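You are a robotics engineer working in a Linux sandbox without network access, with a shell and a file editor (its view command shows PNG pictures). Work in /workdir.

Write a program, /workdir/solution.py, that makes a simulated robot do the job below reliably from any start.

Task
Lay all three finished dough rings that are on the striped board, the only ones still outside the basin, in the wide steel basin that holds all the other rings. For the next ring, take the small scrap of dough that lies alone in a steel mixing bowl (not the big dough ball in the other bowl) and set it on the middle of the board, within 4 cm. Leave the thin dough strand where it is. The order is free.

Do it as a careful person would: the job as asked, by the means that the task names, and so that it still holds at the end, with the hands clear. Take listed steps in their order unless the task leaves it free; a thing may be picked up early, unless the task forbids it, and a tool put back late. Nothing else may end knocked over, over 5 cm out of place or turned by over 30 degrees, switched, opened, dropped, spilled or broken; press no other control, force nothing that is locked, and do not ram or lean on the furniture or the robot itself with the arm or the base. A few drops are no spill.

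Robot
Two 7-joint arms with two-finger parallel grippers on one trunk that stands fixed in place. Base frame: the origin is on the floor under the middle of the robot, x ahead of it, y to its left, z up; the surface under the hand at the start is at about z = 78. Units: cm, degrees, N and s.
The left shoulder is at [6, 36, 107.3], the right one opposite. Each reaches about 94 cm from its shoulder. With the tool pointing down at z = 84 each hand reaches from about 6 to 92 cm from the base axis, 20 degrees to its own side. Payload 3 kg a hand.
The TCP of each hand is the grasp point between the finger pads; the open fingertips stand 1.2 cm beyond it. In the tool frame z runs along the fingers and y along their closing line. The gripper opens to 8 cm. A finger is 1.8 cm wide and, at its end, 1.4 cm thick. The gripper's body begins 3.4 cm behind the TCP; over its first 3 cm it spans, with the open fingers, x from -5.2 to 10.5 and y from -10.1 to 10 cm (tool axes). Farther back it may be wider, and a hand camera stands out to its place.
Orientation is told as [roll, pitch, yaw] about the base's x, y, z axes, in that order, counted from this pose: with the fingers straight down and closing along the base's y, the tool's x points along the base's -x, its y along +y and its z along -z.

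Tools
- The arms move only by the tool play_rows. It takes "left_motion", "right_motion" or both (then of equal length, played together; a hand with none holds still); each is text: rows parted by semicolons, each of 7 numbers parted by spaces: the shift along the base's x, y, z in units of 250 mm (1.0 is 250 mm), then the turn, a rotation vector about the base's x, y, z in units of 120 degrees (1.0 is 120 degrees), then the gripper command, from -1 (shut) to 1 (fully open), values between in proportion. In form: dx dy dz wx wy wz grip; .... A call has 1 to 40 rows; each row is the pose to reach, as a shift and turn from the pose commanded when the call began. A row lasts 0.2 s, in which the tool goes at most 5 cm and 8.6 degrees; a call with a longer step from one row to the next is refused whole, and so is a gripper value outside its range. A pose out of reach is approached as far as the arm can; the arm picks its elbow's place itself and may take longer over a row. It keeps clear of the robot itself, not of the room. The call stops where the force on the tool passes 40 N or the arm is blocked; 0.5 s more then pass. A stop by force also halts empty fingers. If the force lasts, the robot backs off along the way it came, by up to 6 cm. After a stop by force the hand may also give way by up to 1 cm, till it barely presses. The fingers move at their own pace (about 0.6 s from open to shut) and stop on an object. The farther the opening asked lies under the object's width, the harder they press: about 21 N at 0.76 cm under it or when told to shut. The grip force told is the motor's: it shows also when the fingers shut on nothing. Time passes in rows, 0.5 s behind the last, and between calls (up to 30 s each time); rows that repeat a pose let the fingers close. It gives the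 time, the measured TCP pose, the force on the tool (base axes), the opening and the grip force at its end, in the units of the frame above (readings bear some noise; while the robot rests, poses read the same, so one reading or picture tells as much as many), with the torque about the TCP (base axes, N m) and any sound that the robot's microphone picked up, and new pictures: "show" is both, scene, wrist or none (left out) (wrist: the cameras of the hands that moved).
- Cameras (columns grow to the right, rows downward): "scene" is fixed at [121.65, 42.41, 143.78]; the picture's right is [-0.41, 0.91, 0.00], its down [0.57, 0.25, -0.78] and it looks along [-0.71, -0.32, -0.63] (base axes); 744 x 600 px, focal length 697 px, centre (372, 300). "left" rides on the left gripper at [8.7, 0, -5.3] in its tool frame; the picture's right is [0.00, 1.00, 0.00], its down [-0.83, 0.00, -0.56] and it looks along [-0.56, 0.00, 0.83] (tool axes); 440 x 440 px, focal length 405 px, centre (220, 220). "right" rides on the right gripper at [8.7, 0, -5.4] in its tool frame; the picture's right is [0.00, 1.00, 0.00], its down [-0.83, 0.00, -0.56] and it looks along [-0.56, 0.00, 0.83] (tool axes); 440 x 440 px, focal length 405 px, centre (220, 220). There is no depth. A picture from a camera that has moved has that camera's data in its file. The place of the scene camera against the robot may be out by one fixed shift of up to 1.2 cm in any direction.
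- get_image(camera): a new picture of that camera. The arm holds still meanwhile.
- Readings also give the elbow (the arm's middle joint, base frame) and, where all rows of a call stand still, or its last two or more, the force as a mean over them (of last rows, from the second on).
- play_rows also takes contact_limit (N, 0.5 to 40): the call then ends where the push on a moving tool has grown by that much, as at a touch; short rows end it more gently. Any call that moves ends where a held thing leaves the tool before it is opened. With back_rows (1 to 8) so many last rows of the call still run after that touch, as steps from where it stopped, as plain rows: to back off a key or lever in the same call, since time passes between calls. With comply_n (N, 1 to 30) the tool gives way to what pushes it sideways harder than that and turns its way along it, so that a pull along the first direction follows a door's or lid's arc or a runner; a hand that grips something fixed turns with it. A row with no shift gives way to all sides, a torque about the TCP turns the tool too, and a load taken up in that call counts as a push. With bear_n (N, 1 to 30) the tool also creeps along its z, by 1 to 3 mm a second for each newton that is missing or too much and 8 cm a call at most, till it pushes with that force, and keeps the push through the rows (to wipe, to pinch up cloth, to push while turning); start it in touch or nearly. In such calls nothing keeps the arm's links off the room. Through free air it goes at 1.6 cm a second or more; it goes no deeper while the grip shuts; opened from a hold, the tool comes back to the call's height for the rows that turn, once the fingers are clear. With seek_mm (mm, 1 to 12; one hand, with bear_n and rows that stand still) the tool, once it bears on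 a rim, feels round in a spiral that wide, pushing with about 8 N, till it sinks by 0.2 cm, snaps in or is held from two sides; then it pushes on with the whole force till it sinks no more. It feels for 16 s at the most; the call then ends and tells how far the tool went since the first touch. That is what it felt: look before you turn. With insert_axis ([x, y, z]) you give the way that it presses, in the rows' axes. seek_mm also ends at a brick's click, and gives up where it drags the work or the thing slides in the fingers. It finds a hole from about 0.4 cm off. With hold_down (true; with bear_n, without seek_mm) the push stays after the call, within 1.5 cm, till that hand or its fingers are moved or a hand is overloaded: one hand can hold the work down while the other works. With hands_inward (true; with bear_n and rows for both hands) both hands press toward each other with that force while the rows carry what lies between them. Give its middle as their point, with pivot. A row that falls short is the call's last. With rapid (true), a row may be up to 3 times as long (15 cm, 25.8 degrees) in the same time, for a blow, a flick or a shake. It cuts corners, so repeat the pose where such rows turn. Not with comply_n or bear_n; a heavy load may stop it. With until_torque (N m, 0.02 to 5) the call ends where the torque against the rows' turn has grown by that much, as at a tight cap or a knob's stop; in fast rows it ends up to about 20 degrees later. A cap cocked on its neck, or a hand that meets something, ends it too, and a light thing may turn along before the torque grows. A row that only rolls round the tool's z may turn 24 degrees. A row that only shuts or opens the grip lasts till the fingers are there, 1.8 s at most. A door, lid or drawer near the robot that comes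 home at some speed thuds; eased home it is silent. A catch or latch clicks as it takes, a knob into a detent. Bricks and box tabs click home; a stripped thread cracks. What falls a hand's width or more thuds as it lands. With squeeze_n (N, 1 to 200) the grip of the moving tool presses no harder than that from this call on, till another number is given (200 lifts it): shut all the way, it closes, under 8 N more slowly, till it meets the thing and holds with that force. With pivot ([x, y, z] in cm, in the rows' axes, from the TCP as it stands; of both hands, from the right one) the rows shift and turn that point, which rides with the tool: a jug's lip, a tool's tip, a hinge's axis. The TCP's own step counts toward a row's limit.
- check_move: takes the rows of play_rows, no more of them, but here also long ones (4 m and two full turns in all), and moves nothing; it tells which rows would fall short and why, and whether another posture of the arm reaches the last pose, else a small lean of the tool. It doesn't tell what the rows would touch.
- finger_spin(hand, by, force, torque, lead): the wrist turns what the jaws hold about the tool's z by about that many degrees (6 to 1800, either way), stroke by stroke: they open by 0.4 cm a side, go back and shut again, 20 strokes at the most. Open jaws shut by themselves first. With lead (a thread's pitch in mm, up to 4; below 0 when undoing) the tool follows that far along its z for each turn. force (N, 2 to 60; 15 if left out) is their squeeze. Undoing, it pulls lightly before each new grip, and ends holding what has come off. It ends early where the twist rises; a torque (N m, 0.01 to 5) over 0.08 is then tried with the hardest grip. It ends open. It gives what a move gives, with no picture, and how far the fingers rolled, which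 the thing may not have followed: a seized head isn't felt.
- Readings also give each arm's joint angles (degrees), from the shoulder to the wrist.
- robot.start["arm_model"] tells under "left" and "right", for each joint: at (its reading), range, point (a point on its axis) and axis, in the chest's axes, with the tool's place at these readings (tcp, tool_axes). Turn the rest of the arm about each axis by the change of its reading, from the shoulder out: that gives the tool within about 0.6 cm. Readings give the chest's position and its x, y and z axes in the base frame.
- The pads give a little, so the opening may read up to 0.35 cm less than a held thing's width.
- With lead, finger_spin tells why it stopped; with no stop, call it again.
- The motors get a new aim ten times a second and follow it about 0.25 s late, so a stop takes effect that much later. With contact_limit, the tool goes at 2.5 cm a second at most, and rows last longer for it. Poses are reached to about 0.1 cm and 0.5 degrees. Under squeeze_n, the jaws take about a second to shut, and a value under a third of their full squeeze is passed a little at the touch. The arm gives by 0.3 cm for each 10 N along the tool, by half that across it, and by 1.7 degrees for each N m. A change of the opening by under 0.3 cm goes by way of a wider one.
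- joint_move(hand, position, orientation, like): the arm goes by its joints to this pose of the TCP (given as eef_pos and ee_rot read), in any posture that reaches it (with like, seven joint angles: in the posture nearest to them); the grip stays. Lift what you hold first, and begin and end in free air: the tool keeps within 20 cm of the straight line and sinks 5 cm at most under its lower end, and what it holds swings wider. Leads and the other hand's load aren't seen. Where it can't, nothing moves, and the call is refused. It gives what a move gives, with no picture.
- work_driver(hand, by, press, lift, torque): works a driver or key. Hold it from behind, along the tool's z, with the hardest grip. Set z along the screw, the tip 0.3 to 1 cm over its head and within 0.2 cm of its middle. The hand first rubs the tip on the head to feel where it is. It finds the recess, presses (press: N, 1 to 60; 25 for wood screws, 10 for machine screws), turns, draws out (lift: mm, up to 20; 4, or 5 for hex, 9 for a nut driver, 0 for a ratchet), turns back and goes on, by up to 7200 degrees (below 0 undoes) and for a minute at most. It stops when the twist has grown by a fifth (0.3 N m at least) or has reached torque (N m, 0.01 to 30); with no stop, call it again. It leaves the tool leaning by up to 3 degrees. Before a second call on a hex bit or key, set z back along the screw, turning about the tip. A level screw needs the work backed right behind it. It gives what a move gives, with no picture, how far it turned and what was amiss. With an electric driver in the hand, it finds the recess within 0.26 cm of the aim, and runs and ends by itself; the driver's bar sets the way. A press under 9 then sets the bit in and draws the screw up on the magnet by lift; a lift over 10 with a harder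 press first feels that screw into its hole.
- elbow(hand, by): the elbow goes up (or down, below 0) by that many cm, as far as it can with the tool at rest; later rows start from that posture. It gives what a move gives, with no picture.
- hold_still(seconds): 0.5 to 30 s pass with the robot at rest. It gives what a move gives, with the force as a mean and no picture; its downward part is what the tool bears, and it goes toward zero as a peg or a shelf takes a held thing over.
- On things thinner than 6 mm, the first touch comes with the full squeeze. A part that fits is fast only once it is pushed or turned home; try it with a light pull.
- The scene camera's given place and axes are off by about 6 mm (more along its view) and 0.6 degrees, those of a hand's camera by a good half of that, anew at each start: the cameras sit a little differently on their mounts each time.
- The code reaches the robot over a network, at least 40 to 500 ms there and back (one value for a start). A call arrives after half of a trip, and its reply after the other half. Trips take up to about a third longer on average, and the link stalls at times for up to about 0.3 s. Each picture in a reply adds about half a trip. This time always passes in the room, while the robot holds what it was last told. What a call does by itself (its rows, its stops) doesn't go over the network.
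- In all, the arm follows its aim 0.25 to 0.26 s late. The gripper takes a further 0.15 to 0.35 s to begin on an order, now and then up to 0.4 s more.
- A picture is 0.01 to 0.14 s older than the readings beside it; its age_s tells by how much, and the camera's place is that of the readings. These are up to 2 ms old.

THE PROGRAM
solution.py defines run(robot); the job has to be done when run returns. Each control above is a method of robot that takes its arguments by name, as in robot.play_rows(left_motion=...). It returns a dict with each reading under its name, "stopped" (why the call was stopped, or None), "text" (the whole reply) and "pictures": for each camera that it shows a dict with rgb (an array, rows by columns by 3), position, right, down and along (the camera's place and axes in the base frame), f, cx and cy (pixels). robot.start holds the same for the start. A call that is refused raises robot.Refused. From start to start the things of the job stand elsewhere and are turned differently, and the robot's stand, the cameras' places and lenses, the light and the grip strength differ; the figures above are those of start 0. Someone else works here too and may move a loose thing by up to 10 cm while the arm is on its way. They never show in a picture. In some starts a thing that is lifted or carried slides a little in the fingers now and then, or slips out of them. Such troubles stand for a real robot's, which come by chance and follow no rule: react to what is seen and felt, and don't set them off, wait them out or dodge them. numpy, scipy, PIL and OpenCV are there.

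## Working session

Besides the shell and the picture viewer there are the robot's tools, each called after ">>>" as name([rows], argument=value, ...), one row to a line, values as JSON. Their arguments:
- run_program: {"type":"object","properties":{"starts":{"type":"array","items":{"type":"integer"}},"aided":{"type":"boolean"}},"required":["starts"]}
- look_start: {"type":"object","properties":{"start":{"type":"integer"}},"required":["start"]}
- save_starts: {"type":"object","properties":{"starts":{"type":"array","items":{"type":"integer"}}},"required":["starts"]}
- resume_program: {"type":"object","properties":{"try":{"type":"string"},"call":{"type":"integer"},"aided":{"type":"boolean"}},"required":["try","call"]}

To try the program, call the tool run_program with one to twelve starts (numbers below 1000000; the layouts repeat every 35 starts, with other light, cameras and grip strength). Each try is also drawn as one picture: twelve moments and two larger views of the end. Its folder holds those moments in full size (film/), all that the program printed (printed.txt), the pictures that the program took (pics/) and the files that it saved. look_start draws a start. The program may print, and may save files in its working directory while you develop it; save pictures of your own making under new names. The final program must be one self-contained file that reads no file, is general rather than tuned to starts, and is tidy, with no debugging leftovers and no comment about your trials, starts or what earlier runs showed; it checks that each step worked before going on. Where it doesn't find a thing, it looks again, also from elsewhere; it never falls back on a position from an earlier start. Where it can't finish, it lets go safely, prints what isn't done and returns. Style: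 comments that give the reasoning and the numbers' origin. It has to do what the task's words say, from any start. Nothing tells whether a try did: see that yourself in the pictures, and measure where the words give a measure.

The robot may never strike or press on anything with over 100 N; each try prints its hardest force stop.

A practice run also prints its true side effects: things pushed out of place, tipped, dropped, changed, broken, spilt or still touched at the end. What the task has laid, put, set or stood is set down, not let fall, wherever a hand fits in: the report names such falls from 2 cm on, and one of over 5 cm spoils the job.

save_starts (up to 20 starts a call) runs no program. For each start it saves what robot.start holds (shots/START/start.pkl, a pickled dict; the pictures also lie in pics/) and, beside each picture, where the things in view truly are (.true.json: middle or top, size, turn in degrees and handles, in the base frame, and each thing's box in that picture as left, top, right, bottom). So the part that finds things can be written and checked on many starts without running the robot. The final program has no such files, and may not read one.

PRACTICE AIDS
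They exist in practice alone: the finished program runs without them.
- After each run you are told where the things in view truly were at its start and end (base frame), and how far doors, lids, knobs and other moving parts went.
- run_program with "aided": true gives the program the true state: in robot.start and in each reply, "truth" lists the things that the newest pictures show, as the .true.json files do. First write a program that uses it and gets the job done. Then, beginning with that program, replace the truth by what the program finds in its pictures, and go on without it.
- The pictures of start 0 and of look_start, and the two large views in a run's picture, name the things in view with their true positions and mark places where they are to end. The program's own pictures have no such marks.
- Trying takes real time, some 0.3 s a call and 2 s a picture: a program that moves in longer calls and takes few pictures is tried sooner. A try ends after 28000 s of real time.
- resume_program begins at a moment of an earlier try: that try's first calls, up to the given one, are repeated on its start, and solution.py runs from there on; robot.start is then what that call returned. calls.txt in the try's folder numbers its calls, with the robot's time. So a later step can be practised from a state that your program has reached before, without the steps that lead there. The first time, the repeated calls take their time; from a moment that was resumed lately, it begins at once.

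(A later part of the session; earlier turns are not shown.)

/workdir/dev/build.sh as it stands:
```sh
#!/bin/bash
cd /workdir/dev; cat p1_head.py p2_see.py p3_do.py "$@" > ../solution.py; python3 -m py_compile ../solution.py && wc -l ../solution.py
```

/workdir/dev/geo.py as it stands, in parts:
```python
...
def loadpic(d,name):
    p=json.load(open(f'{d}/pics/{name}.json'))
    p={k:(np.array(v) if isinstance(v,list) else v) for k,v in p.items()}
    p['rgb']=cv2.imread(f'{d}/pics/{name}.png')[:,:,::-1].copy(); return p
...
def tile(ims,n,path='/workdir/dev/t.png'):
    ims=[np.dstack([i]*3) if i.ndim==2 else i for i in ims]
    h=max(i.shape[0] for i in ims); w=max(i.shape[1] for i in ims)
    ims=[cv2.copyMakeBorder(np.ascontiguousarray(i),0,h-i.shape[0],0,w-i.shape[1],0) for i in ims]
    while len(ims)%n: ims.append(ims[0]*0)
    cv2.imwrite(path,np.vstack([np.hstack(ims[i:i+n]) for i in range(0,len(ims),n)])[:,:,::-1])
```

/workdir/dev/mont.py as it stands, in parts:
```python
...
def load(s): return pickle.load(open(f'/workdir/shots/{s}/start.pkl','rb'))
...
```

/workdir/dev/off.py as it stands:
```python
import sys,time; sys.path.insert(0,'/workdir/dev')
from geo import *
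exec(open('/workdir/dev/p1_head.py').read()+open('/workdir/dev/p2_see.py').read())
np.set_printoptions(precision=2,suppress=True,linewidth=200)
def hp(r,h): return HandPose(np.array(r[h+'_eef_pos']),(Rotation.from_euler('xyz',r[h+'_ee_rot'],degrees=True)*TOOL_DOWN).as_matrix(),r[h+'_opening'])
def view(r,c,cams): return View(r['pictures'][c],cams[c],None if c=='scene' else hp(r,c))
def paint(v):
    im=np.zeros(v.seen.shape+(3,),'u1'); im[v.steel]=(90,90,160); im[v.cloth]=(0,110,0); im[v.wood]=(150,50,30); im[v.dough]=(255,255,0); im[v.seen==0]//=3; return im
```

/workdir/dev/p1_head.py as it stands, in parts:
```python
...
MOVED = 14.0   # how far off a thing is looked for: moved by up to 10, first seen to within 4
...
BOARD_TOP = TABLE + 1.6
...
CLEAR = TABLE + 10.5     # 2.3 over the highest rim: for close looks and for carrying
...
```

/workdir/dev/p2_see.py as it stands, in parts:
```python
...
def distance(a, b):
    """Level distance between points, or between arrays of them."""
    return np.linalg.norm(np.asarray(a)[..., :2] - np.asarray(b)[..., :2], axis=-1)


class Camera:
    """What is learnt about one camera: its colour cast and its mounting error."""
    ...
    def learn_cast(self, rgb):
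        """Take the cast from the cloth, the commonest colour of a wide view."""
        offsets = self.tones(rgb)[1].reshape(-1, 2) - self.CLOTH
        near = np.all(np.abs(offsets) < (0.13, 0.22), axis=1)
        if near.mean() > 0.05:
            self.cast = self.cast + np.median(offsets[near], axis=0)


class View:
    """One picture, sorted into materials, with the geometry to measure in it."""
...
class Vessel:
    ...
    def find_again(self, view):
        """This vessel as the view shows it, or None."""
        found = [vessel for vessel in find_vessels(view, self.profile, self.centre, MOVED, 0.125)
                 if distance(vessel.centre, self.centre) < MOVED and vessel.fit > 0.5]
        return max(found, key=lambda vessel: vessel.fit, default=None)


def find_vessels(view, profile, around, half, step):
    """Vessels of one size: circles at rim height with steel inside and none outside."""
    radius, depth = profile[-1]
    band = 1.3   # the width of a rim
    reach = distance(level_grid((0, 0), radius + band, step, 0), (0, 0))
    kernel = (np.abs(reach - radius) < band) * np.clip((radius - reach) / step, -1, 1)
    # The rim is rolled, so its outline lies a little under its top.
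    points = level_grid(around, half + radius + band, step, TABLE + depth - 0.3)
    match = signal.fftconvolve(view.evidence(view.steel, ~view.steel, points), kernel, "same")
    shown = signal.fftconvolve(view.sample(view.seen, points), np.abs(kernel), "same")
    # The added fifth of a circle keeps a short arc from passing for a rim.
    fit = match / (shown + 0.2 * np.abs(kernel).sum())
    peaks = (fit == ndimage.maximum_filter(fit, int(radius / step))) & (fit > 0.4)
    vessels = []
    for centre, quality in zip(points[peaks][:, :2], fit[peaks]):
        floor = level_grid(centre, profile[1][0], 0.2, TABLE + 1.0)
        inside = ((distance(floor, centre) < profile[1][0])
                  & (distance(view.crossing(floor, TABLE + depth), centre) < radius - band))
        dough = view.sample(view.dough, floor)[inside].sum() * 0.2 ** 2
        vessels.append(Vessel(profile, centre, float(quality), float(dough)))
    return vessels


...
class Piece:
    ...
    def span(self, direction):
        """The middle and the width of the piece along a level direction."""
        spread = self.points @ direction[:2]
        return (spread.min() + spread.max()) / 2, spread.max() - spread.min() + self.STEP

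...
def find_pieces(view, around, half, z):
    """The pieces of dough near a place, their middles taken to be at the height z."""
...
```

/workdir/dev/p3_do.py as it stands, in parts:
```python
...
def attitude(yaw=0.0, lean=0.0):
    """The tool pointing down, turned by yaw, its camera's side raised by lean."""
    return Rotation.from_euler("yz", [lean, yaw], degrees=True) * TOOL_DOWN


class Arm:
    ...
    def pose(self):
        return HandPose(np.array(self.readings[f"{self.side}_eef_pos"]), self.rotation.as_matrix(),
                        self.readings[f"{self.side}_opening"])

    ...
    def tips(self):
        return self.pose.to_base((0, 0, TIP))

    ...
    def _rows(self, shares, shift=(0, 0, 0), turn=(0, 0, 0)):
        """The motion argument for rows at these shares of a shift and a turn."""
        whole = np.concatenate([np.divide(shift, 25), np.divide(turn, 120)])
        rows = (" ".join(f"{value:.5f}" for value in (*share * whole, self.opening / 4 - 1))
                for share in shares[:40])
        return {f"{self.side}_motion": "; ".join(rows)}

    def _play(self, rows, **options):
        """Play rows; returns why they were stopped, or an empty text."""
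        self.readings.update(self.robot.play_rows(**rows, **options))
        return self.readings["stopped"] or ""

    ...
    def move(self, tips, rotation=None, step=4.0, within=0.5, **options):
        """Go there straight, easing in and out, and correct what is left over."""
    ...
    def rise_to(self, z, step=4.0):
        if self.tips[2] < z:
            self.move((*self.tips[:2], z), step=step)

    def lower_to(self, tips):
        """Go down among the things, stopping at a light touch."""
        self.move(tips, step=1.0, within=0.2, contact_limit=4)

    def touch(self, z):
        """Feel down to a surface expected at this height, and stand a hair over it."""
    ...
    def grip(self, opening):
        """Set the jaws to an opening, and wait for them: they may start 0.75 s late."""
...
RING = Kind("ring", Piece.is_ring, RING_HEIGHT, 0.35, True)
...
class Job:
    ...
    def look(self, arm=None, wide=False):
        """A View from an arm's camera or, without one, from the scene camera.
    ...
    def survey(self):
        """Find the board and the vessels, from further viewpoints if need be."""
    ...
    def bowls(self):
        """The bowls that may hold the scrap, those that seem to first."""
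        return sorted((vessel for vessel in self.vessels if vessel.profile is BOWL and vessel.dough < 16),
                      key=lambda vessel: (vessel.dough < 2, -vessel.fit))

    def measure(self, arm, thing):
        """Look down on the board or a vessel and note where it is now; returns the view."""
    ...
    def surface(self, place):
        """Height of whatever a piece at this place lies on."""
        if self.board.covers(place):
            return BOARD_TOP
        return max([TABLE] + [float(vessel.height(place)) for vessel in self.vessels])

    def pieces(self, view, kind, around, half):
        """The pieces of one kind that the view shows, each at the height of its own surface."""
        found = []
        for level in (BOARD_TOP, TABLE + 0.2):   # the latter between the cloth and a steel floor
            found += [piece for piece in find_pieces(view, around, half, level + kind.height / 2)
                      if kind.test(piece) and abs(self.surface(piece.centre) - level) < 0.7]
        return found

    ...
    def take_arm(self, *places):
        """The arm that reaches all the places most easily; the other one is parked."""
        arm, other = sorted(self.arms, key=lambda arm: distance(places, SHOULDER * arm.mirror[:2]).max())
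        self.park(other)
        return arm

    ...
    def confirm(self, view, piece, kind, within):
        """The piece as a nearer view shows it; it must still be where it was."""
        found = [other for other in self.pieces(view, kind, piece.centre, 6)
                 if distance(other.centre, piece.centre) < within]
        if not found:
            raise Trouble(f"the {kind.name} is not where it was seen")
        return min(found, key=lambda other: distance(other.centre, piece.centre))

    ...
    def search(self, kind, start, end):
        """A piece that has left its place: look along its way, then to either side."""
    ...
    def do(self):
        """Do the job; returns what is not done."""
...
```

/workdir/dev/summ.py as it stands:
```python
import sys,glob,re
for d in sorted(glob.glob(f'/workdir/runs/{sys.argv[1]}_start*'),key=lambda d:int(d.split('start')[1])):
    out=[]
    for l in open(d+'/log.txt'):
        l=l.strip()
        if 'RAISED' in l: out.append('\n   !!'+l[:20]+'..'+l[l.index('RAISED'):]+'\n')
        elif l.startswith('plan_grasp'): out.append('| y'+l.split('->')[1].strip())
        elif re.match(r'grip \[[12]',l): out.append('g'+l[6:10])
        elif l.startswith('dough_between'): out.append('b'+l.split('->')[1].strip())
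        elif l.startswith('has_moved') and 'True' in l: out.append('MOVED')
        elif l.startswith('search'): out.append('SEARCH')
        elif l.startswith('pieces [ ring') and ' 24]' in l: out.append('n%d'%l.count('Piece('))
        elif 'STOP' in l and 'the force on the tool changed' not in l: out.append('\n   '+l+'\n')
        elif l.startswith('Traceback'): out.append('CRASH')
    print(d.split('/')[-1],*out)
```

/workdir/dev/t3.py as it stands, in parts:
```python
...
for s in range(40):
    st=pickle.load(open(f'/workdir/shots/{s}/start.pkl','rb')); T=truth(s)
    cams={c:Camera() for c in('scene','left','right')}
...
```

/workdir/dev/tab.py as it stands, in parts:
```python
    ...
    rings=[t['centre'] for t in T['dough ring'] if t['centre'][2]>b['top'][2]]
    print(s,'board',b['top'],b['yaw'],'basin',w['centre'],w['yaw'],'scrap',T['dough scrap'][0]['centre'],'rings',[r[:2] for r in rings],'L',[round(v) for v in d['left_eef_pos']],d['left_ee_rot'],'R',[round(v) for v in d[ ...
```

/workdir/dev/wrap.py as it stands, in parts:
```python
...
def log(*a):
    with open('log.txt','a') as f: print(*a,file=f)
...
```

View /workdir/dev/t.png

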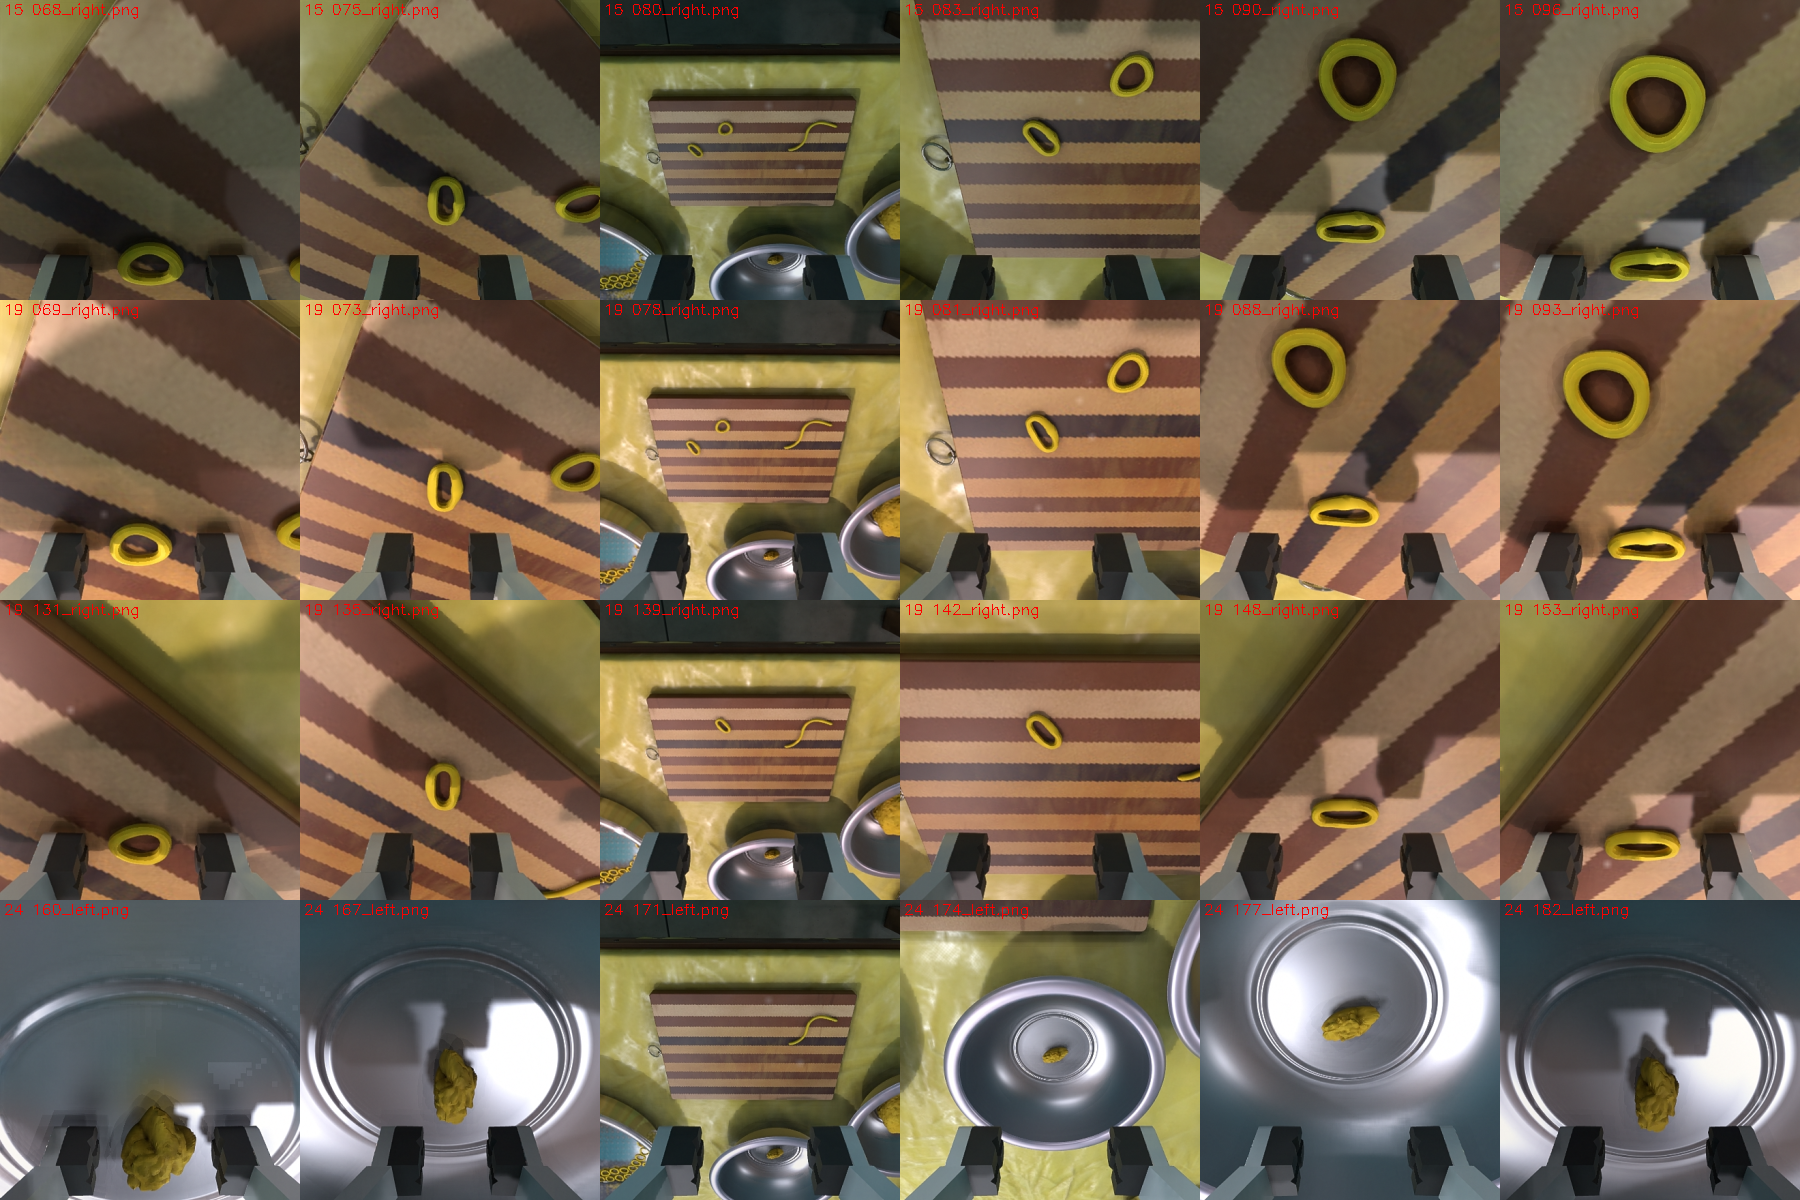

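```bash
cd /workdir/dev; head -c 1500 ../runs/010_start15/calls.txt | tail -c 900; echo; python3 - <<'EOF'
import glob,re
for d in sorted(glob.glob('/workdir/runs/010_start*')):
    C={}
    for l in open(d+'/calls.txt'):
        m=re.match(r'\s*(\d+)\D+?([\d.]+) s',l)
        if m: C[int(m[1])]=float(m[2])
    L=open(d+'/log.txt').read().split('\n'); out=[]
    for i,l in enumerate(L):
        if re.match(r'\s+grip \[[12]',l):
            n=int(L[i-1].split()[0]); b=next(x for x in L[i:] if 'dough_between' in x).split()[-1]
            out.append(f"{n}:{C.get(n,0)-C.get(n-1,0):.1f}{'*' if float(b)<.1 else ''} op{L[i-1].split(' op ')[1].strip()}/{l[8:12]}")
    print(d[-7:],*out,sep=' | ')
EOF
```

```text
rows
32 46.1 s get_image
33 46.4 s get_image
34 52.5 s play_rows
35 53.2 s play_rows
36 55.9 s play_rows
37 56.6 s play_rows
38 56.7 s get_image
39 58.5 s play_rows
40 60.9 s play_rows
41 61.0 s get_image
42 62.3 s play_rows
43 67.5 s play_rows
44 67.5 s get_image
45 68.0 s get_image
46 71.7 s play_rows
47 71.7 s get_image
48 72.3 s check_move
49 73.4 s play_rows
50 75.6 s play_rows
51 79.3 s play_rows
52 79.4 s get_image
53 80.6 s play_rows
54 82.7 s play_rows
55 83.5 s play_rows
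56 84.3 s play_rows
57 84.3 s get_image
58 85.4 s play_rows
59 86.2 s play_rows
60 88.0 s play_rows
61 90.6 s play_rows
62 90.7 s get_image
63 92.4 s play_rows
64 94.8 s play_rows
65 97.7 s play_rows
66 97.8 s get_image
67 98.3 s get_image
68 101.8 s play_rows
69 101.9 s get_image
70 102.3 s check_move
71 103.9 s play_rows
72 106.5 s play_rows
73 110.2 s play_rows
74 110.3 s get_image
75 111.5 s play_rows
76 11
start13 | 27:1.8 op2.24 1.0/2.23 | 62:6.1 op2.2 0.2/2.18 | 99:6.2 op2.22 0.1/2.17 | 143:6.0 op2.38 0.1/2.37
start14 | 28:2.5 op2.21 0.1/2.19 | 60:2.5 op2.12 0.1/2.15 | 92:2.0 op2.14 0.2/2.16 | 130:6.2 op2.4 0.2/2.36
start15 | 27:1.7 op2.18 0.5/2.19 | 60:1.8* op2.12 0.0/2.16 | 81:1.8 op2.63 0.2/2.63 | 115:6.2 op2.24 0.1/2.18 | 155:1.6 op2.41 0.4/2.36
start16 | 28:1.9 op2.22 0.5/2.21 | 63:2.1 op2.11 0.1/2.13 | 100:1.5 op2.1 0.2/2.13 | 144:6.4 op2.42 0.4/2.37
start17 | 27:6.3 op2.2 0.0/2.18 | 57:1.9 op2.2 0.2/2.16 | 89:2.9 op2.13 0.1/2.16 | 129:1.8 op2.4 0.6/2.40
start18 | 27:6.8 op2.2 0.0/2.17 | 57:2.3 op2.09 0.5/2.11 | 90:2.3 op2.12 0.2/2.14 | 129:6.4 op2.41 0.0/2.39
start19 | 27:1.8 op2.16 0.2/2.16 | 58:2.4* op2.09 0.0/2.12 | 79:1.7 op2.71 0.2/2.71 | 111:2.5* op2.14 0.1/2.16 | 131:1.8 op2.61 0.1/2.59 | 171:1.7 op2.51 0.3/2.53
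start20 | 27:6.4 op2.22 0.3/2.18 | 57:2.0 op2.12 0.4/2.12 | 89:2.0 op2.12 0.5/2.13 | 129:1.8 op2.4 0.0/2.37
start21 | 27:6.2 op2.09 0.2/2.08 | 67:1.7 op2.11 0.1/2.11 | 105:1.7 op2.1 0.0/2.14 | 146:6.2 op2.41 0.3/2.37
start22 | 30:2.9 op2.19 0.1/2.19 | 67:1.8 op2.12 0.6/2.12 | 104:5.8 op2.1 0.1/2.09 | 149:6.1 op2.4 0.3/2.36
start23 | 28:1.7 op2.22 0.2/2.21 | 63:2.0 op2.11 0.3/2.14 | 96:6.4 op2.22 0.4/2.17 | 141:2.2 op2.33 0.4/2.34
start24 | 29:6.2 op2.21 0.3/2.18 | 63:2.1 op2.12 0.3/2.11 | 96:2.1 op2.11 0.0/2.12 | 138:2.5* op2.39 0.1/2.36 | 162:2.1 op1.68 0.6/1.73
```

```bash
cd /workdir/dev; cat > exp1.py <<'EOF'


def log(*a):
    with open('log.txt','a') as f: print(*a,file=f)
def run(robot):
    job=Job(robot); job.survey()
    arm=job.take_arm(job.board.centre,job.basin.centre)
    rings=job.pieces(job.measure(arm,job.board),RING,job.board.centre,24)
    k=0
    for ring in rings:
        c=ring.centre
        arm.rise_to(CLEAR); arm.move((*c,CLEAR),attitude()); arm.grip(4.2)
        c=job.confirm(job.look(arm),ring,RING,2).centre
        arm.lower_to((*c,BOARD_TOP+1)); arm.touch(BOARD_TOP); z=BOARD_TOP+.12
        def piece():
            P=[p for p in find_pieces(job.look(arm),arm.tips,3,BOARD_TOP+.22) if distance(p.centre,arm.tips)<1.5]
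            return max(P,key=lambda p:p.area)
        try:
          for i in range(16):
            yaw=(30,-60)[i%2]; mode='ACDE'[(k+k//4)%4]; k+=1
            arm.move((*c,z+.8),step=.5); arm.move((*c,z+.8),attitude(yaw),within=.15); arm.move((*c,z),step=.25,within=.1)
            cl=attitude(yaw).apply((0,1,0)); p=piece(); m,w=p.span(cl)
            arm.move(arm.tips+cl*(m-arm.tips@cl),step=.2,within=.12)
            aim=w-.35; t=job.readings['clock']
            if mode=='A': arm.grip(aim)
            if mode=='E': arm.grip(w+.1); arm.grip(aim)
            if mode=='C': arm.opening=aim; arm._play(arm._rows([0,0,0]),squeeze_n=3)
            if mode=='D': arm.opening=aim; arm._play(arm._rows([.2,.4,.6,.8,1,1],(0,0,.02)))
            o=arm.pose.opening; f=job.readings['right_gripper_force']; dt=job.readings['clock']-t; zz=arm.tips[2]
            arm.opening=4.2; arm._play(arm._rows([0,0]),squeeze_n=200)
            p=piece(); w2=p.span(cl)[1]; c=p.centre
            log(mode,f'w {w:.2f} aim {aim:.2f} op {o:.2f} f {f} dt {dt:.1f} z {zz:.2f} after {w2:.2f} over {aim-w2:.2f}')
        except Exception as e: log('ERR',repr(e))
    arm.rise_to(CLEAR)
EOF
./build.sh exp1.py
```

```text
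926 ../solution.py
```

>>> run_program(starts=[15,19,24,13], aided=true)

```text
start 15: the program ran to its end; ended at 675 s after 434 calls; force stops 0; side effects: none; picture: runs/011_start15/film.png
truly, at the start (base frame, cm): dough scrap middle [71.2, 18.1, 79.2]; striped board top [44.0, 13.0, 79.6], turned 90.0 degrees; dough ring middle [42.0, 4.0, 79.8]; basin top [68.7, -22.5, 78.4], turned 90.0 degrees; dough ring middle [49.0, 7.0, 79.8]; dough ring middle [38.0, 9.0, 79.8]; wide steel basin middle [68.7, -22.5, 82.0], turned 90.0 degrees; dough ring middle [66.7, -31.4, 78.6]; dough ring middle [66.1, -33.8, 78.6]; dough ring middle [69.4, -31.8, 78.6]; dough ring middle [68.6, -34.2, 78.6]; dough ring middle [66.6, -36.3, 78.6]; dough ring middle [71.8, -30.7, 78.6]; dough ring middle [71.0, -33.8, 78.6]; dough ring middle [69.5, -36.4, 78.6]; dough ring middle [73.9, -29.6, 78.6]
truly, at the end (base frame, cm): dough scrap middle [71.2, 18.1, 79.2]; striped board top [44.1, 13.1, 79.6], turned 90.0 degrees; dough ring middle [42.3, 4.2, 79.8]; basin top [68.7, -22.5, 78.4], turned 90.0 degrees; dough ring middle [48.9, 7.4, 79.8]; dough ring middle [38.1, 9.3, 80.0]; striped board middle [44.1, 12.7, 78.8], turned 90.0 degrees; hanging ring middle [44.4, -3.4, 78.5], turned to -0.4 degrees (shut -1.0, open 100.0); dough strand middle [39.0, 22.0, 79.8]; steel mixing bowl middle [71.0, 18.0, 82.1], turned 90.0 degrees; dough ring middle [67.7, -8.5, 78.6]; dough ring middle [70.1, -9.0, 78.6]; dough ring middle [68.8, -10.9, 78.6]; dough ring middle [72.6, -8.9, 78.6]; dough ring middle [71.7, -11.0, 78.6]; dough ring middle [74.9, -9.8, 78.6]
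truly, parts that move: hanging ring turns from -1 (shut) to 100 (open) degrees: -0.4 at the start, -0.4 to -0.2 on the way, -0.4 at the end

start 19: the program ran to its end; ended at 700 s after 402 calls; force stops 0; side effects: none; picture: runs/011_start19/film.png
truly, at the start (base frame, cm): dough scrap middle [71.2, 18.1, 79.2]; striped board top [44.0, 13.0, 79.6], turned 90.0 degrees; dough ring middle [42.0, 4.0, 79.8]; basin top [68.7, -22.5, 78.4], turned 90.0 degrees; dough ring middle [49.0, 7.0, 79.8]; dough ring middle [38.0, 9.0, 79.8]; wide steel basin middle [68.7, -22.5, 82.0], turned 90.0 degrees; dough ring middle [66.7, -31.4, 78.6]; steel mixing bowl middle [71.0, 18.0, 82.1], turned 90.0 degrees; steel mixing bowl middle [56.0, 42.5, 82.1], turned 90.0 degrees; dough ring middle [66.1, -33.8, 78.6]; dough ring middle [69.4, -31.8, 78.6]; dough ring middle [68.6, -34.2, 78.6]; dough ring middle [66.6, -36.3, 78.6]; dough ring middle [71.8, -30.7, 78.6]; dough ring middle [71.0, -33.8, 78.6]
truly, at the end (base frame, cm): dough scrap middle [71.2, 18.1, 79.2]; striped board top [44.0, 13.0, 79.6], turned 90.0 degrees; dough ring middle [41.4, 4.5, 80.1]; basin top [68.7, -22.5, 78.4], turned 90.0 degrees; dough ring middle [48.3, 7.3, 79.8]; dough ring middle [37.4, 8.7, 80.0]; striped board middle [44.0, 12.7, 78.8], turned 90.0 degrees; hanging ring middle [44.3, -3.5, 78.5], turned to -0.4 degrees (shut -1.0, open 100.0); dough strand middle [38.9, 22.0, 79.8]; steel mixing bowl middle [71.0, 18.0, 82.1], turned 90.0 degrees; dough ring middle [67.7, -8.5, 78.6]; dough ring middle [70.1, -9.0, 78.6]; dough ring middle [68.8, -10.9, 78.6]; dough ring middle [72.6, -8.9, 78.6]; dough ring middle [71.7, -11.0, 78.6]; dough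 ring middle [74.9, -9.8, 78.6]
truly, parts that move: hanging ring turns from -1 (shut) to 100 (open) degrees: -0.4 at the start, -0.4 to -0.2 on the way, -0.4 at the end

start 24: the program ran to its end; ended at 778 s after 446 calls; force stops 1, the hardest at 40 N; side effects: none; picture: runs/011_start24/film.png
truly, at the start (base frame, cm): dough scrap middle [71.2, 23.1, 79.2]; striped board top [44.0, 18.0, 79.6], turned 90.0 degrees; dough ring middle [42.0, 9.0, 79.8]; basin top [68.7, -17.5, 78.4], turned 90.0 degrees; dough ring middle [49.0, 12.0, 79.8]; dough ring middle [38.0, 14.0, 79.8]; steel mixing bowl middle [71.0, 23.0, 82.1], turned 90.0 degrees; wide steel basin middle [68.7, -17.5, 82.0], turned 90.0 degrees; steel mixing bowl middle [56.0, 47.5, 82.1], turned 90.0 degrees; dough ball middle [56.5, 47.0, 80.5]; dough ring middle [66.7, -26.4, 78.6]; dough ring middle [66.1, -28.8, 78.6]; dough strand middle [38.9, 27.0, 79.8]; striped board middle [44.0, 17.7, 78.8], turned 90.0 degrees; dough ring middle [69.4, -26.9, 78.6]; dough ring middle [68.8, -5.9, 78.6]
truly, at the end (base frame, cm): dough scrap middle [71.2, 23.1, 79.2]; striped board top [43.9, 18.1, 79.6], turned 90.0 degrees; dough ring middle [41.5, 9.2, 79.8]; basin top [68.7, -17.5, 78.4], turned 90.0 degrees; dough ring middle [48.7, 11.9, 80.1]; dough ring middle [37.7, 14.4, 79.9]; striped board middle [43.9, 17.7, 78.8], turned 90.0 degrees; hanging ring middle [44.2, 1.6, 78.5], turned to -0.4 degrees (shut -1.0, open 100.0); dough strand middle [38.9, 27.1, 79.8]; steel mixing bowl middle [71.0, 23.0, 82.1], turned 90.0 degrees; dough ring middle [67.7, -3.6, 78.6]; dough ring middle [70.1, -4.0, 78.6]; dough ring middle [68.8, -5.9, 78.6]; dough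 ring middle [72.6, -3.9, 78.6]; dough ring middle [71.7, -6.0, 78.6]; dough ring middle [74.9, -4.8, 78.6]
truly, parts that move: hanging ring turns from -1 (shut) to 100 (open) degrees: -0.4 at the start, -0.4 to -0.2 on the way, -0.4 at the end

start 13: the program ran to its end; ended at 657 s after 415 calls; force stops 0; side effects: none; picture: runs/011_start13/film.png
truly, at the start (base frame, cm): dough scrap middle [71.2, 18.1, 79.2]; striped board top [44.0, 13.0, 79.6], turned 90.0 degrees; dough ring middle [42.0, 4.0, 79.8]; basin top [68.7, -22.5, 78.4], turned 90.0 degrees; dough ring middle [49.0, 7.0, 79.8]; dough ring middle [38.0, 9.0, 79.8]; steel mixing bowl middle [56.0, 42.5, 82.1], turned 90.0 degrees; dough ball middle [56.5, 42.0, 80.5]; steel mixing bowl middle [71.0, 18.0, 82.1], turned 90.0 degrees; wide steel basin middle [68.7, -22.5, 82.0], turned 90.0 degrees; dough strand middle [38.9, 22.0, 79.8]; dough ring middle [68.8, -10.9, 78.6]; striped board middle [44.0, 12.7, 78.8], turned 90.0 degrees; dough ring middle [67.7, -8.5, 78.6]; dough ring middle [71.7, -11.0, 78.6]; dough ring middle [70.1, -9.0, 78.6]
truly, at the end (base frame, cm): dough scrap middle [71.2, 18.1, 79.2]; striped board top [44.0, 13.2, 79.6], turned 90.0 degrees; dough ring middle [41.0, 4.2, 80.0]; basin top [68.7, -22.5, 78.4], turned 90.0 degrees; dough ring middle [48.3, 7.2, 79.8]; dough ring middle [37.4, 9.3, 79.9]; striped board middle [44.0, 12.9, 78.8], turned 90.0 degrees; hanging ring middle [44.2, -3.3, 78.5], turned to -0.4 degrees (shut -1.0, open 100.0); dough strand middle [39.0, 22.2, 79.8]; steel mixing bowl middle [71.0, 18.0, 82.1], turned 90.0 degrees; dough ring middle [67.7, -8.5, 78.6]; dough ring middle [70.1, -9.0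, 78.6]; dough ring middle [68.8, -10.9, 78.6]; dough ring middle [72.6, -8.9, 78.6]; dough ring middle [71.7, -11.0, 78.6]; dough ring middle [74.9, -9.8, 78.6]
truly, parts that move: hanging ring turns from -1 (shut) to 100 (open) degrees: -0.4 at the start, -0.4 to -0.2 on the way, -0.4 at the end
```

```bash
cd /workdir/runs; for m in A C D E; do echo "== $m"; for s in 15 19 24 13; do grep "^$m " 011_start$s/log.txt | awk '{printf "%s ",$NF} END{print ""}'; done; done; grep -h ERR 011_*/log.txt; cat 011_*/log.txt | awk '$NF>0.25' | head -40; head -18 011_start19/log.txt
```

```text
== A
-0.15 -0.15 -0.26 -0.29 -0.27 -0.18 -0.38 -0.23 -0.17 -0.21 -0.08 -0.25 
-0.21 -0.17 -0.32 -0.14 -0.29 -0.21 -0.25 -0.27 -0.18 -0.25 -0.32 -0.25 
-0.18 -0.13 -0.25 -0.18 -0.26 -0.14 -0.25 -0.17 -0.15 -0.18 -0.41 -0.28 
-0.22 -0.15 -0.28 -0.18 -0.12 -0.15 0.36 -0.43 -0.25 -0.20 -0.25 -0.25 
== C
-0.10 -0.22 -0.36 0.24 -0.17 -0.31 -0.30 -0.35 -0.15 -0.23 -0.17 0.08 
-0.09 -0.15 -0.09 -0.35 -0.07 -0.13 -0.05 -0.26 -0.17 -0.17 -0.17 -0.30 
-0.13 -0.25 -0.10 -0.20 -0.13 -0.20 -0.18 -0.28 -0.12 -0.17 -0.28 0.04 
-0.07 -0.07 -0.14 -0.22 -0.04 -0.22 -0.28 -0.11 -0.11 -0.11 -0.04 -0.21 
== D
-0.25 0.48 -0.24 -0.30 -0.26 -0.16 -0.33 -0.20 -0.21 -0.20 -0.03 -0.39 
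-0.20 -0.15 -0.26 -0.14 -0.22 -0.15 -0.25 0.47 0.45 -0.19 -0.27 -0.21 
-0.16 -0.13 -0.19 -0.17 -0.23 -0.02 -0.21 -0.17 -0.20 -0.19 0.06 -0.02 
-0.13 -0.17 -0.25 -0.18 -0.13 -0.19 -0.35 -0.30 -0.20 -0.22 -0.28 -0.24 
== E
-0.21 -0.24 0.03 -0.24 -0.08 -0.10 -0.22 -0.27 -0.19 -0.11 -0.20 -0.09 
-0.18 -0.23 0.25 -0.39 -0.17 0.41 -0.18 -0.29 -0.19 0.04 -0.22 -0.31 
-0.17 -0.21 -0.04 -0.30 -0.17 -0.25 -0.21 -0.23 -0.18 -0.17 -0.05 -0.25 
-0.18 -0.29 -0.11 -0.28 0.07 -0.26 -0.22 -0.13 -0.19 -0.22 -0.22 0.10 
A w 2.90 aim 2.55 op 2.61 f 0.1 dt 2.0 z 79.64 after 2.20 over 0.36
D w 2.51 aim 2.16 op 2.13 f 0.0 dt 2.2 z 79.80 after 1.67 over 0.48
E w 2.70 aim 2.35 op 2.32 f 0.0 dt 4.7 z 79.77 after 1.94 over 0.41
D w 2.74 aim 2.39 op 2.40 f 0.0 dt 2.5 z 79.72 after 1.92 over 0.47
D w 2.41 aim 2.06 op 2.05 f 0.0 dt 3.3 z 79.72 after 1.61 over 0.45
A w 2.48 aim 2.13 op 2.11 f 0.4 dt 2.1 z 79.71 after 2.35 over -0.21
C w 2.33 aim 1.98 op 1.97 f 0.1 dt 4.2 z 79.65 after 2.06 over -0.09
D w 2.56 aim 2.21 op 2.19 f 0.5 dt 2.8 z 79.77 after 2.41 over -0.20
E w 2.34 aim 1.99 op 1.99 f 0.5 dt 3.6 z 79.75 after 2.17 over -0.18
C w 2.72 aim 2.37 op 2.38 f 0.3 dt 3.9 z 79.68 after 2.52 over -0.15
D w 2.47 aim 2.12 op 2.16 f 0.1 dt 7.1 z 79.78 after 2.27 over -0.15
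E w 2.76 aim 2.41 op 2.35 f 0.4 dt 3.2 z 79.75 after 2.64 over -0.23
A w 2.45 aim 2.10 op 2.06 f 0.3 dt 2.1 z 79.75 after 2.27 over -0.17
D w 2.82 aim 2.47 op 2.48 f 0.1 dt 2.4 z 79.77 after 2.73 over -0.26
E w 2.33 aim 1.98 op 2.04 f 0.0 dt 4.2 z 79.74 after 1.73 over 0.25
A w 3.25 aim 2.90 op 2.92 f 0.0 dt 6.1 z 79.71 after 3.22 over -0.32
C w 1.71 aim 1.36 op 1.31 f 0.1 dt 3.9 z 79.67 after 1.45 over -0.09
E w 2.90 aim 2.55 op 2.52 f 0.0 dt 3.8 z 79.73 after 2.94 over -0.39
A w 1.77 aim 1.42 op 1.44 f 0.2 dt 1.7 z 79.72 after 1.56 over -0.14
C w 3.05 aim 2.70 op 2.62 f 0.0 dt 2.4 z 79.73 after 3.05 over -0.35
D w 1.62 aim 1.27 op 1.23 f 0.0 dt 2.3 z 79.68 after 1.41 over -0.14
A w 2.50 aim 2.15 op 2.13 f 0.1 dt 2.1 z 79.76 after 2.44 over -0.29
C w 2.59 aim 2.24 op 2.27 f 0.1 dt 3.8 z 79.74 after 2.31 over -0.07
```

```bash
cd /workdir/runs; for s in 13 16 21 22 23 14 15 24; do echo "== $s: $(grep -A1 'image scene' 010_start$s/log.txt | grep find_again | grep -v Board | head -3 | cut -c20- | tr '\n' ' ')"; done; for s in 13 16 21 22; do echo "$(grep -A1 'image scene' 010_start$s/log.txt | grep find_again | grep Board | tail -3 | cut -c20- | tr '\n' ' ')"; done; cd ../dev; cat > t9.py <<'EOF'
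from off import *
import glob
ims=[]
for s in (13,16,21):
    d=f'/workdir/runs/010_start{s}'; fs=sorted(glob.glob(d+'/pics/*scene.png')); 
    c=Camera(); c.learn_cast(loadpic(d,fs[1].split('/')[-1][:-4])['rgb'])
    i=[k for k,l in enumerate([l for l in open(d+'/log.txt') if 'image scene' in l or 'has_moved' in l]) if 'has_moved' in l][0]
    p=loadpic(d,fs[i].split('/')[-1][:-4]); v=View(p,c)
    ims+=[cv2.resize(x,None,fx=.7,fy=.7,interpolation=cv2.INTER_AREA) for x in (p['rgb'],paint(v))]
tile(ims[::2]+ims[1::2],3)
EOF
python3 t9.py
```

```text
== 13: V(B[ 68.75 -21.25] f0.71 d47) None V(B[ 68.75 -21.25] f0.71 d46) 
== 16: V(B[ 69.38 -17.25] f0.69 d23) None V(B[ 69.38 -17.25] f0.70 d23) 
== 21: V(B[ 70.62 -22.  ] f0.71 d34) None V(B[ 70.62 -22.  ] f0.71 d33) 
== 22: None None None 
== 23: V(B[ 68.75 -23.75] f0.73 d114) V(B[ 68.75 -23.75] f0.52 d88) V(B[ 68.75 -23.75] f0.51 d90) 
== 14: V(B[ 68.88 -17.25] f0.74 d50) V(B[ 68.88 -17.25] f0.52 d50) V(B[ 68.88 -17.25] f0.52 d51) 
== 15: V(B[ 69.   -22.38] f0.65 d15) V(B[ 69.12 -22.38] f0.55 d24) V(B[ 69.12 -22.38] f0.56 d24) 
== 24: V(B[ 69.12 -16.88] f0.80 d44) V(B[ 69.12 -16.88] f0.68 d53) V(B[ 69.12 -16.88] f0.68 d55) 
Board([44.62 14.38] 90 f0.80) Board([44.62 14.38] 90 f0.78) Board([44.62 14.38] 90 f0.79) 
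Board([45.46 17.71] 93 f0.82) Board([45.25 17.67] 93 f0.80) Board([45.46 17.71] 93 f0.81) 
Board([47.38 13.25] 93 f0.76) Board([47.38 13.25] 93 f0.75) Board([47.33 13.29] 93 f0.76) 
Board([42.04 18.21] 90 f0.81) Board([42.17 18.21] 90 f0.80) Board([42.04 18.21] 90 f0.81) 
```

View /workdir/dev/t.png

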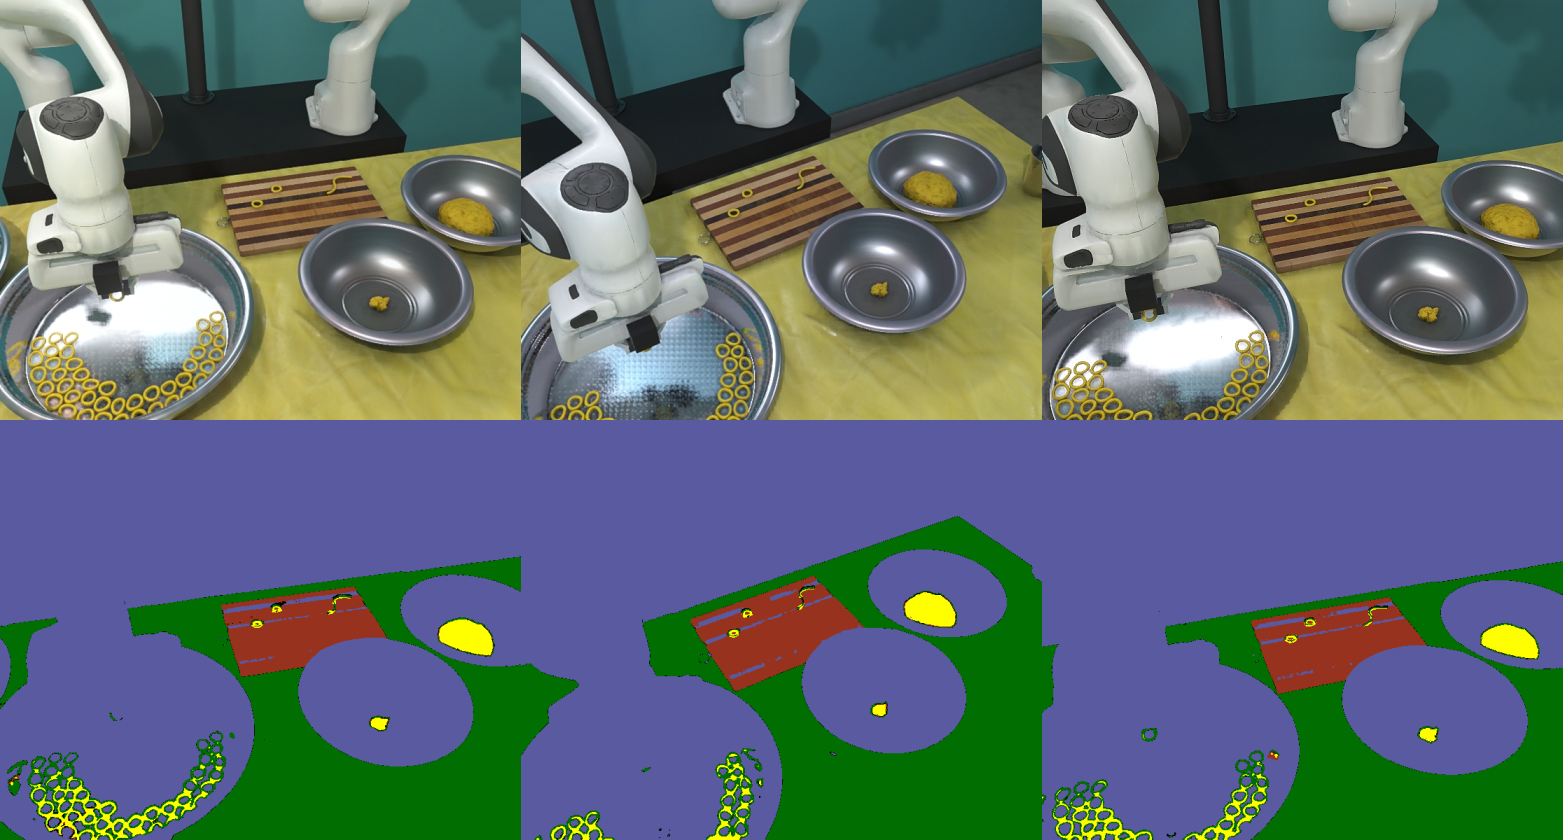

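```bash
cd /workdir/runs; grep -ho "passed its limit at [0-9.]* N" */log.txt */printed.txt | sort | uniq -c; grep -B4 -A3 "passed its limit" 010_start15/log.txt | cut -c1-210; echo; grep -h "as much as\|force on the to" -A3 010_start*/log.txt | grep -v "^--" | python3 -c "
import sys,re,numpy as np
L=[l for l in sys.stdin]; R=[];F=[]
for i,l in enumerate(L):
    if 'STOP' in l and 'changed' in l:
        g=lambda x:float(re.search(r'at \[[^,]+,[^,]+, ([\d.]+)',x)[1])
        z=g(l); F.append(float(re.search(r'F \[[^,]+,[^,]+, ([-\d.]+)',l)[1])); zs=[]
        for x in L[i+1:i+4]:
            if ' rows 1 ' in x: zs.append(g(x))
            else: break
        if zs: R.append(zs[-1]-z)
print(np.percentile(R,[0,10,50,90,100]),np.percentile(F,[0,10,50,90,100]))"
```

```text
      8 passed its limit at 40 N
161 image left
  plan_spot [ left Board([43.62 13.  ] 90 f0.80) scrap 0] -> [43.62 13.  ]
162 l t 254.4 rows 12 at [43.65, 12.94, 82.09] [-0.1, 0.0, 0.1] F [-1.2, -0.1, -0.2] op 2.41 0.5 
163 l t 257.0 rows 16 at [43.59, 13.03, 80.81] [0.0, 0.0, 0.2] F [-1.3, 1.5, -0.1] op 2.35 0.1 STOP stopped in row 10 (left hand): the force on the tool changed by as much as was asked; the 
164 l t 257.7 rows 1 at [43.63, 13.07, 80.84] [0.0, 0.1, 0.3] F [0.5, 0.0, 0.3] op 2.63 0.0 STOP stopped in row 1 (left hand): the force on the tool passed its limit at 40 N (the readings
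  touch [79.60] -> None
165 image left
  dough_between_fingers [] -> 0.78

[0.   0.06 0.11 0.13 0.15] [-1.4  -0.41  0.3   1.11  1.6 ]
```

```bash
cd /workdir/dev; python3 - <<'EOF'
s=open('p2_see.py').read()
s=s.replace('''        found = [vessel for vessel in find_vessels(view, self.profile, self.centre, MOVED, 0.125)
                 if distance(vessel.centre, self.centre) < MOVED and vessel.fit > 0.5]
''','''        # It is known to be there, so a rim that is half hidden by the arm will do.
        found = [vessel for vessel in find_vessels(view, self.profile, self.centre, MOVED, 0.125, 0.2)
                 if distance(vessel.centre, self.centre) < MOVED]
''')
s=s.replace("def find_vessels(view, profile, around, half, step):","def find_vessels(view, profile, around, half, step, least_fit=0.4):").replace("& (fit > 0.4)","& (fit > least_fit)")
open('p2_see.py','w').write(s)
import pickle
ids={round(pickle.load(open(f'/workdir/shots/{s}/start.pkl','rb'))['left_eef_pos'][0],2):s for s in range(40)}
print(len(ids))
open('ids.py','w').write('\nIDS='+repr(ids)+'\n')
EOF
cat > inject.py <<'EOF'

_run2=run
def run(robot):
    x=robot.start['left_eef_pos'][0]; start=IDS[min(IDS,key=lambda k:abs(k-x))]
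    plan=PLANS[start]; count={'ring':0,'scrap':0}; state={}
    pick=Job.pick
    def shift(job,thing,d):
        thing.centre=thing.centre+d
        if job.from_scene.get(thing): job.from_scene[thing].centre=job.from_scene[thing].centre+d
    def pick2(self,arm,piece,kind):
        count[kind.name]+=1; what=plan.get((kind.name,count[kind.name]),(None,)); log('INJECT',kind.name,count[kind.name],what)
        target=self.basin if kind is RING else self.board
        if what[0]=='piece': piece.centre=piece.centre+what[1]
        if what[0]=='source':
            piece.centre=piece.centre+what[1]; shift(self,self.board if kind is RING else self.bowls()[0],np.array(what[1]))
        r=pick(self,arm,piece,kind)
        if what[0]=='target': shift(self,target,np.array(what[1]))
        if what[0] in('drop','put'):
            f=what[1]; p=r[0]+(target.centre-r[0])*f+(what[2] if len(what)>2 else 0); arm.rise_to(CLEAR,step=2)
            arm.move((*p,CLEAR))
            if what[0]=='put': arm.lower_to((*p,self.surface(p)+(what[3] if len(what)>3 else .5)))
            o=arm.opening; arm.grip(o+1); arm.rise_to(CLEAR,step=1); arm.grip(o)
            log('DROPPED at',p,[(t['name'],t['centre']) for t in self.robot.get_image(camera=arm.side)['truth'] if t['name'] in('dough ring','dough scrap') and distance(t['centre'],p)<8][:3])
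        return r
    Job.pick=pick2
    _run2(robot)
EOF
cat > plans.py <<'EOF'
PLANS={1:{('ring',1):('drop',.37),('scrap',1):('drop',0)},
 2:{('ring',1):('drop',.7),('scrap',1):('drop',.8)},
 3:{('ring',2):('drop',.1),('scrap',1):('drop',.25)},
 4:{('ring',1):('target',(-6,7)),('ring',2):('piece',(3,-4)),('scrap',1):('source',(-5,-8)),('scrap',2):('target',(7,-7))},
 5:{('ring',3):('drop',.99),('scrap',1):('drop',.57)},
 6:{('ring',1):('source',(6,7)),('ring',2):('put',0,(-10,13)),('scrap',1):('put',0,(0,3.5),2.5)}}
EOF
./build.sh wrap.py ids.py plans.py inject.py; sed -i "s/elif l.startswith('Traceback')/elif l.startswith('DROPPED') or (l.startswith('INJECT') and 'None' not in l): out.append('\\\\n   '+l+'\\\\n')\n        elif l.startswith('Traceback')/" summ.py
```

```text
39
972 ../solution.py
```

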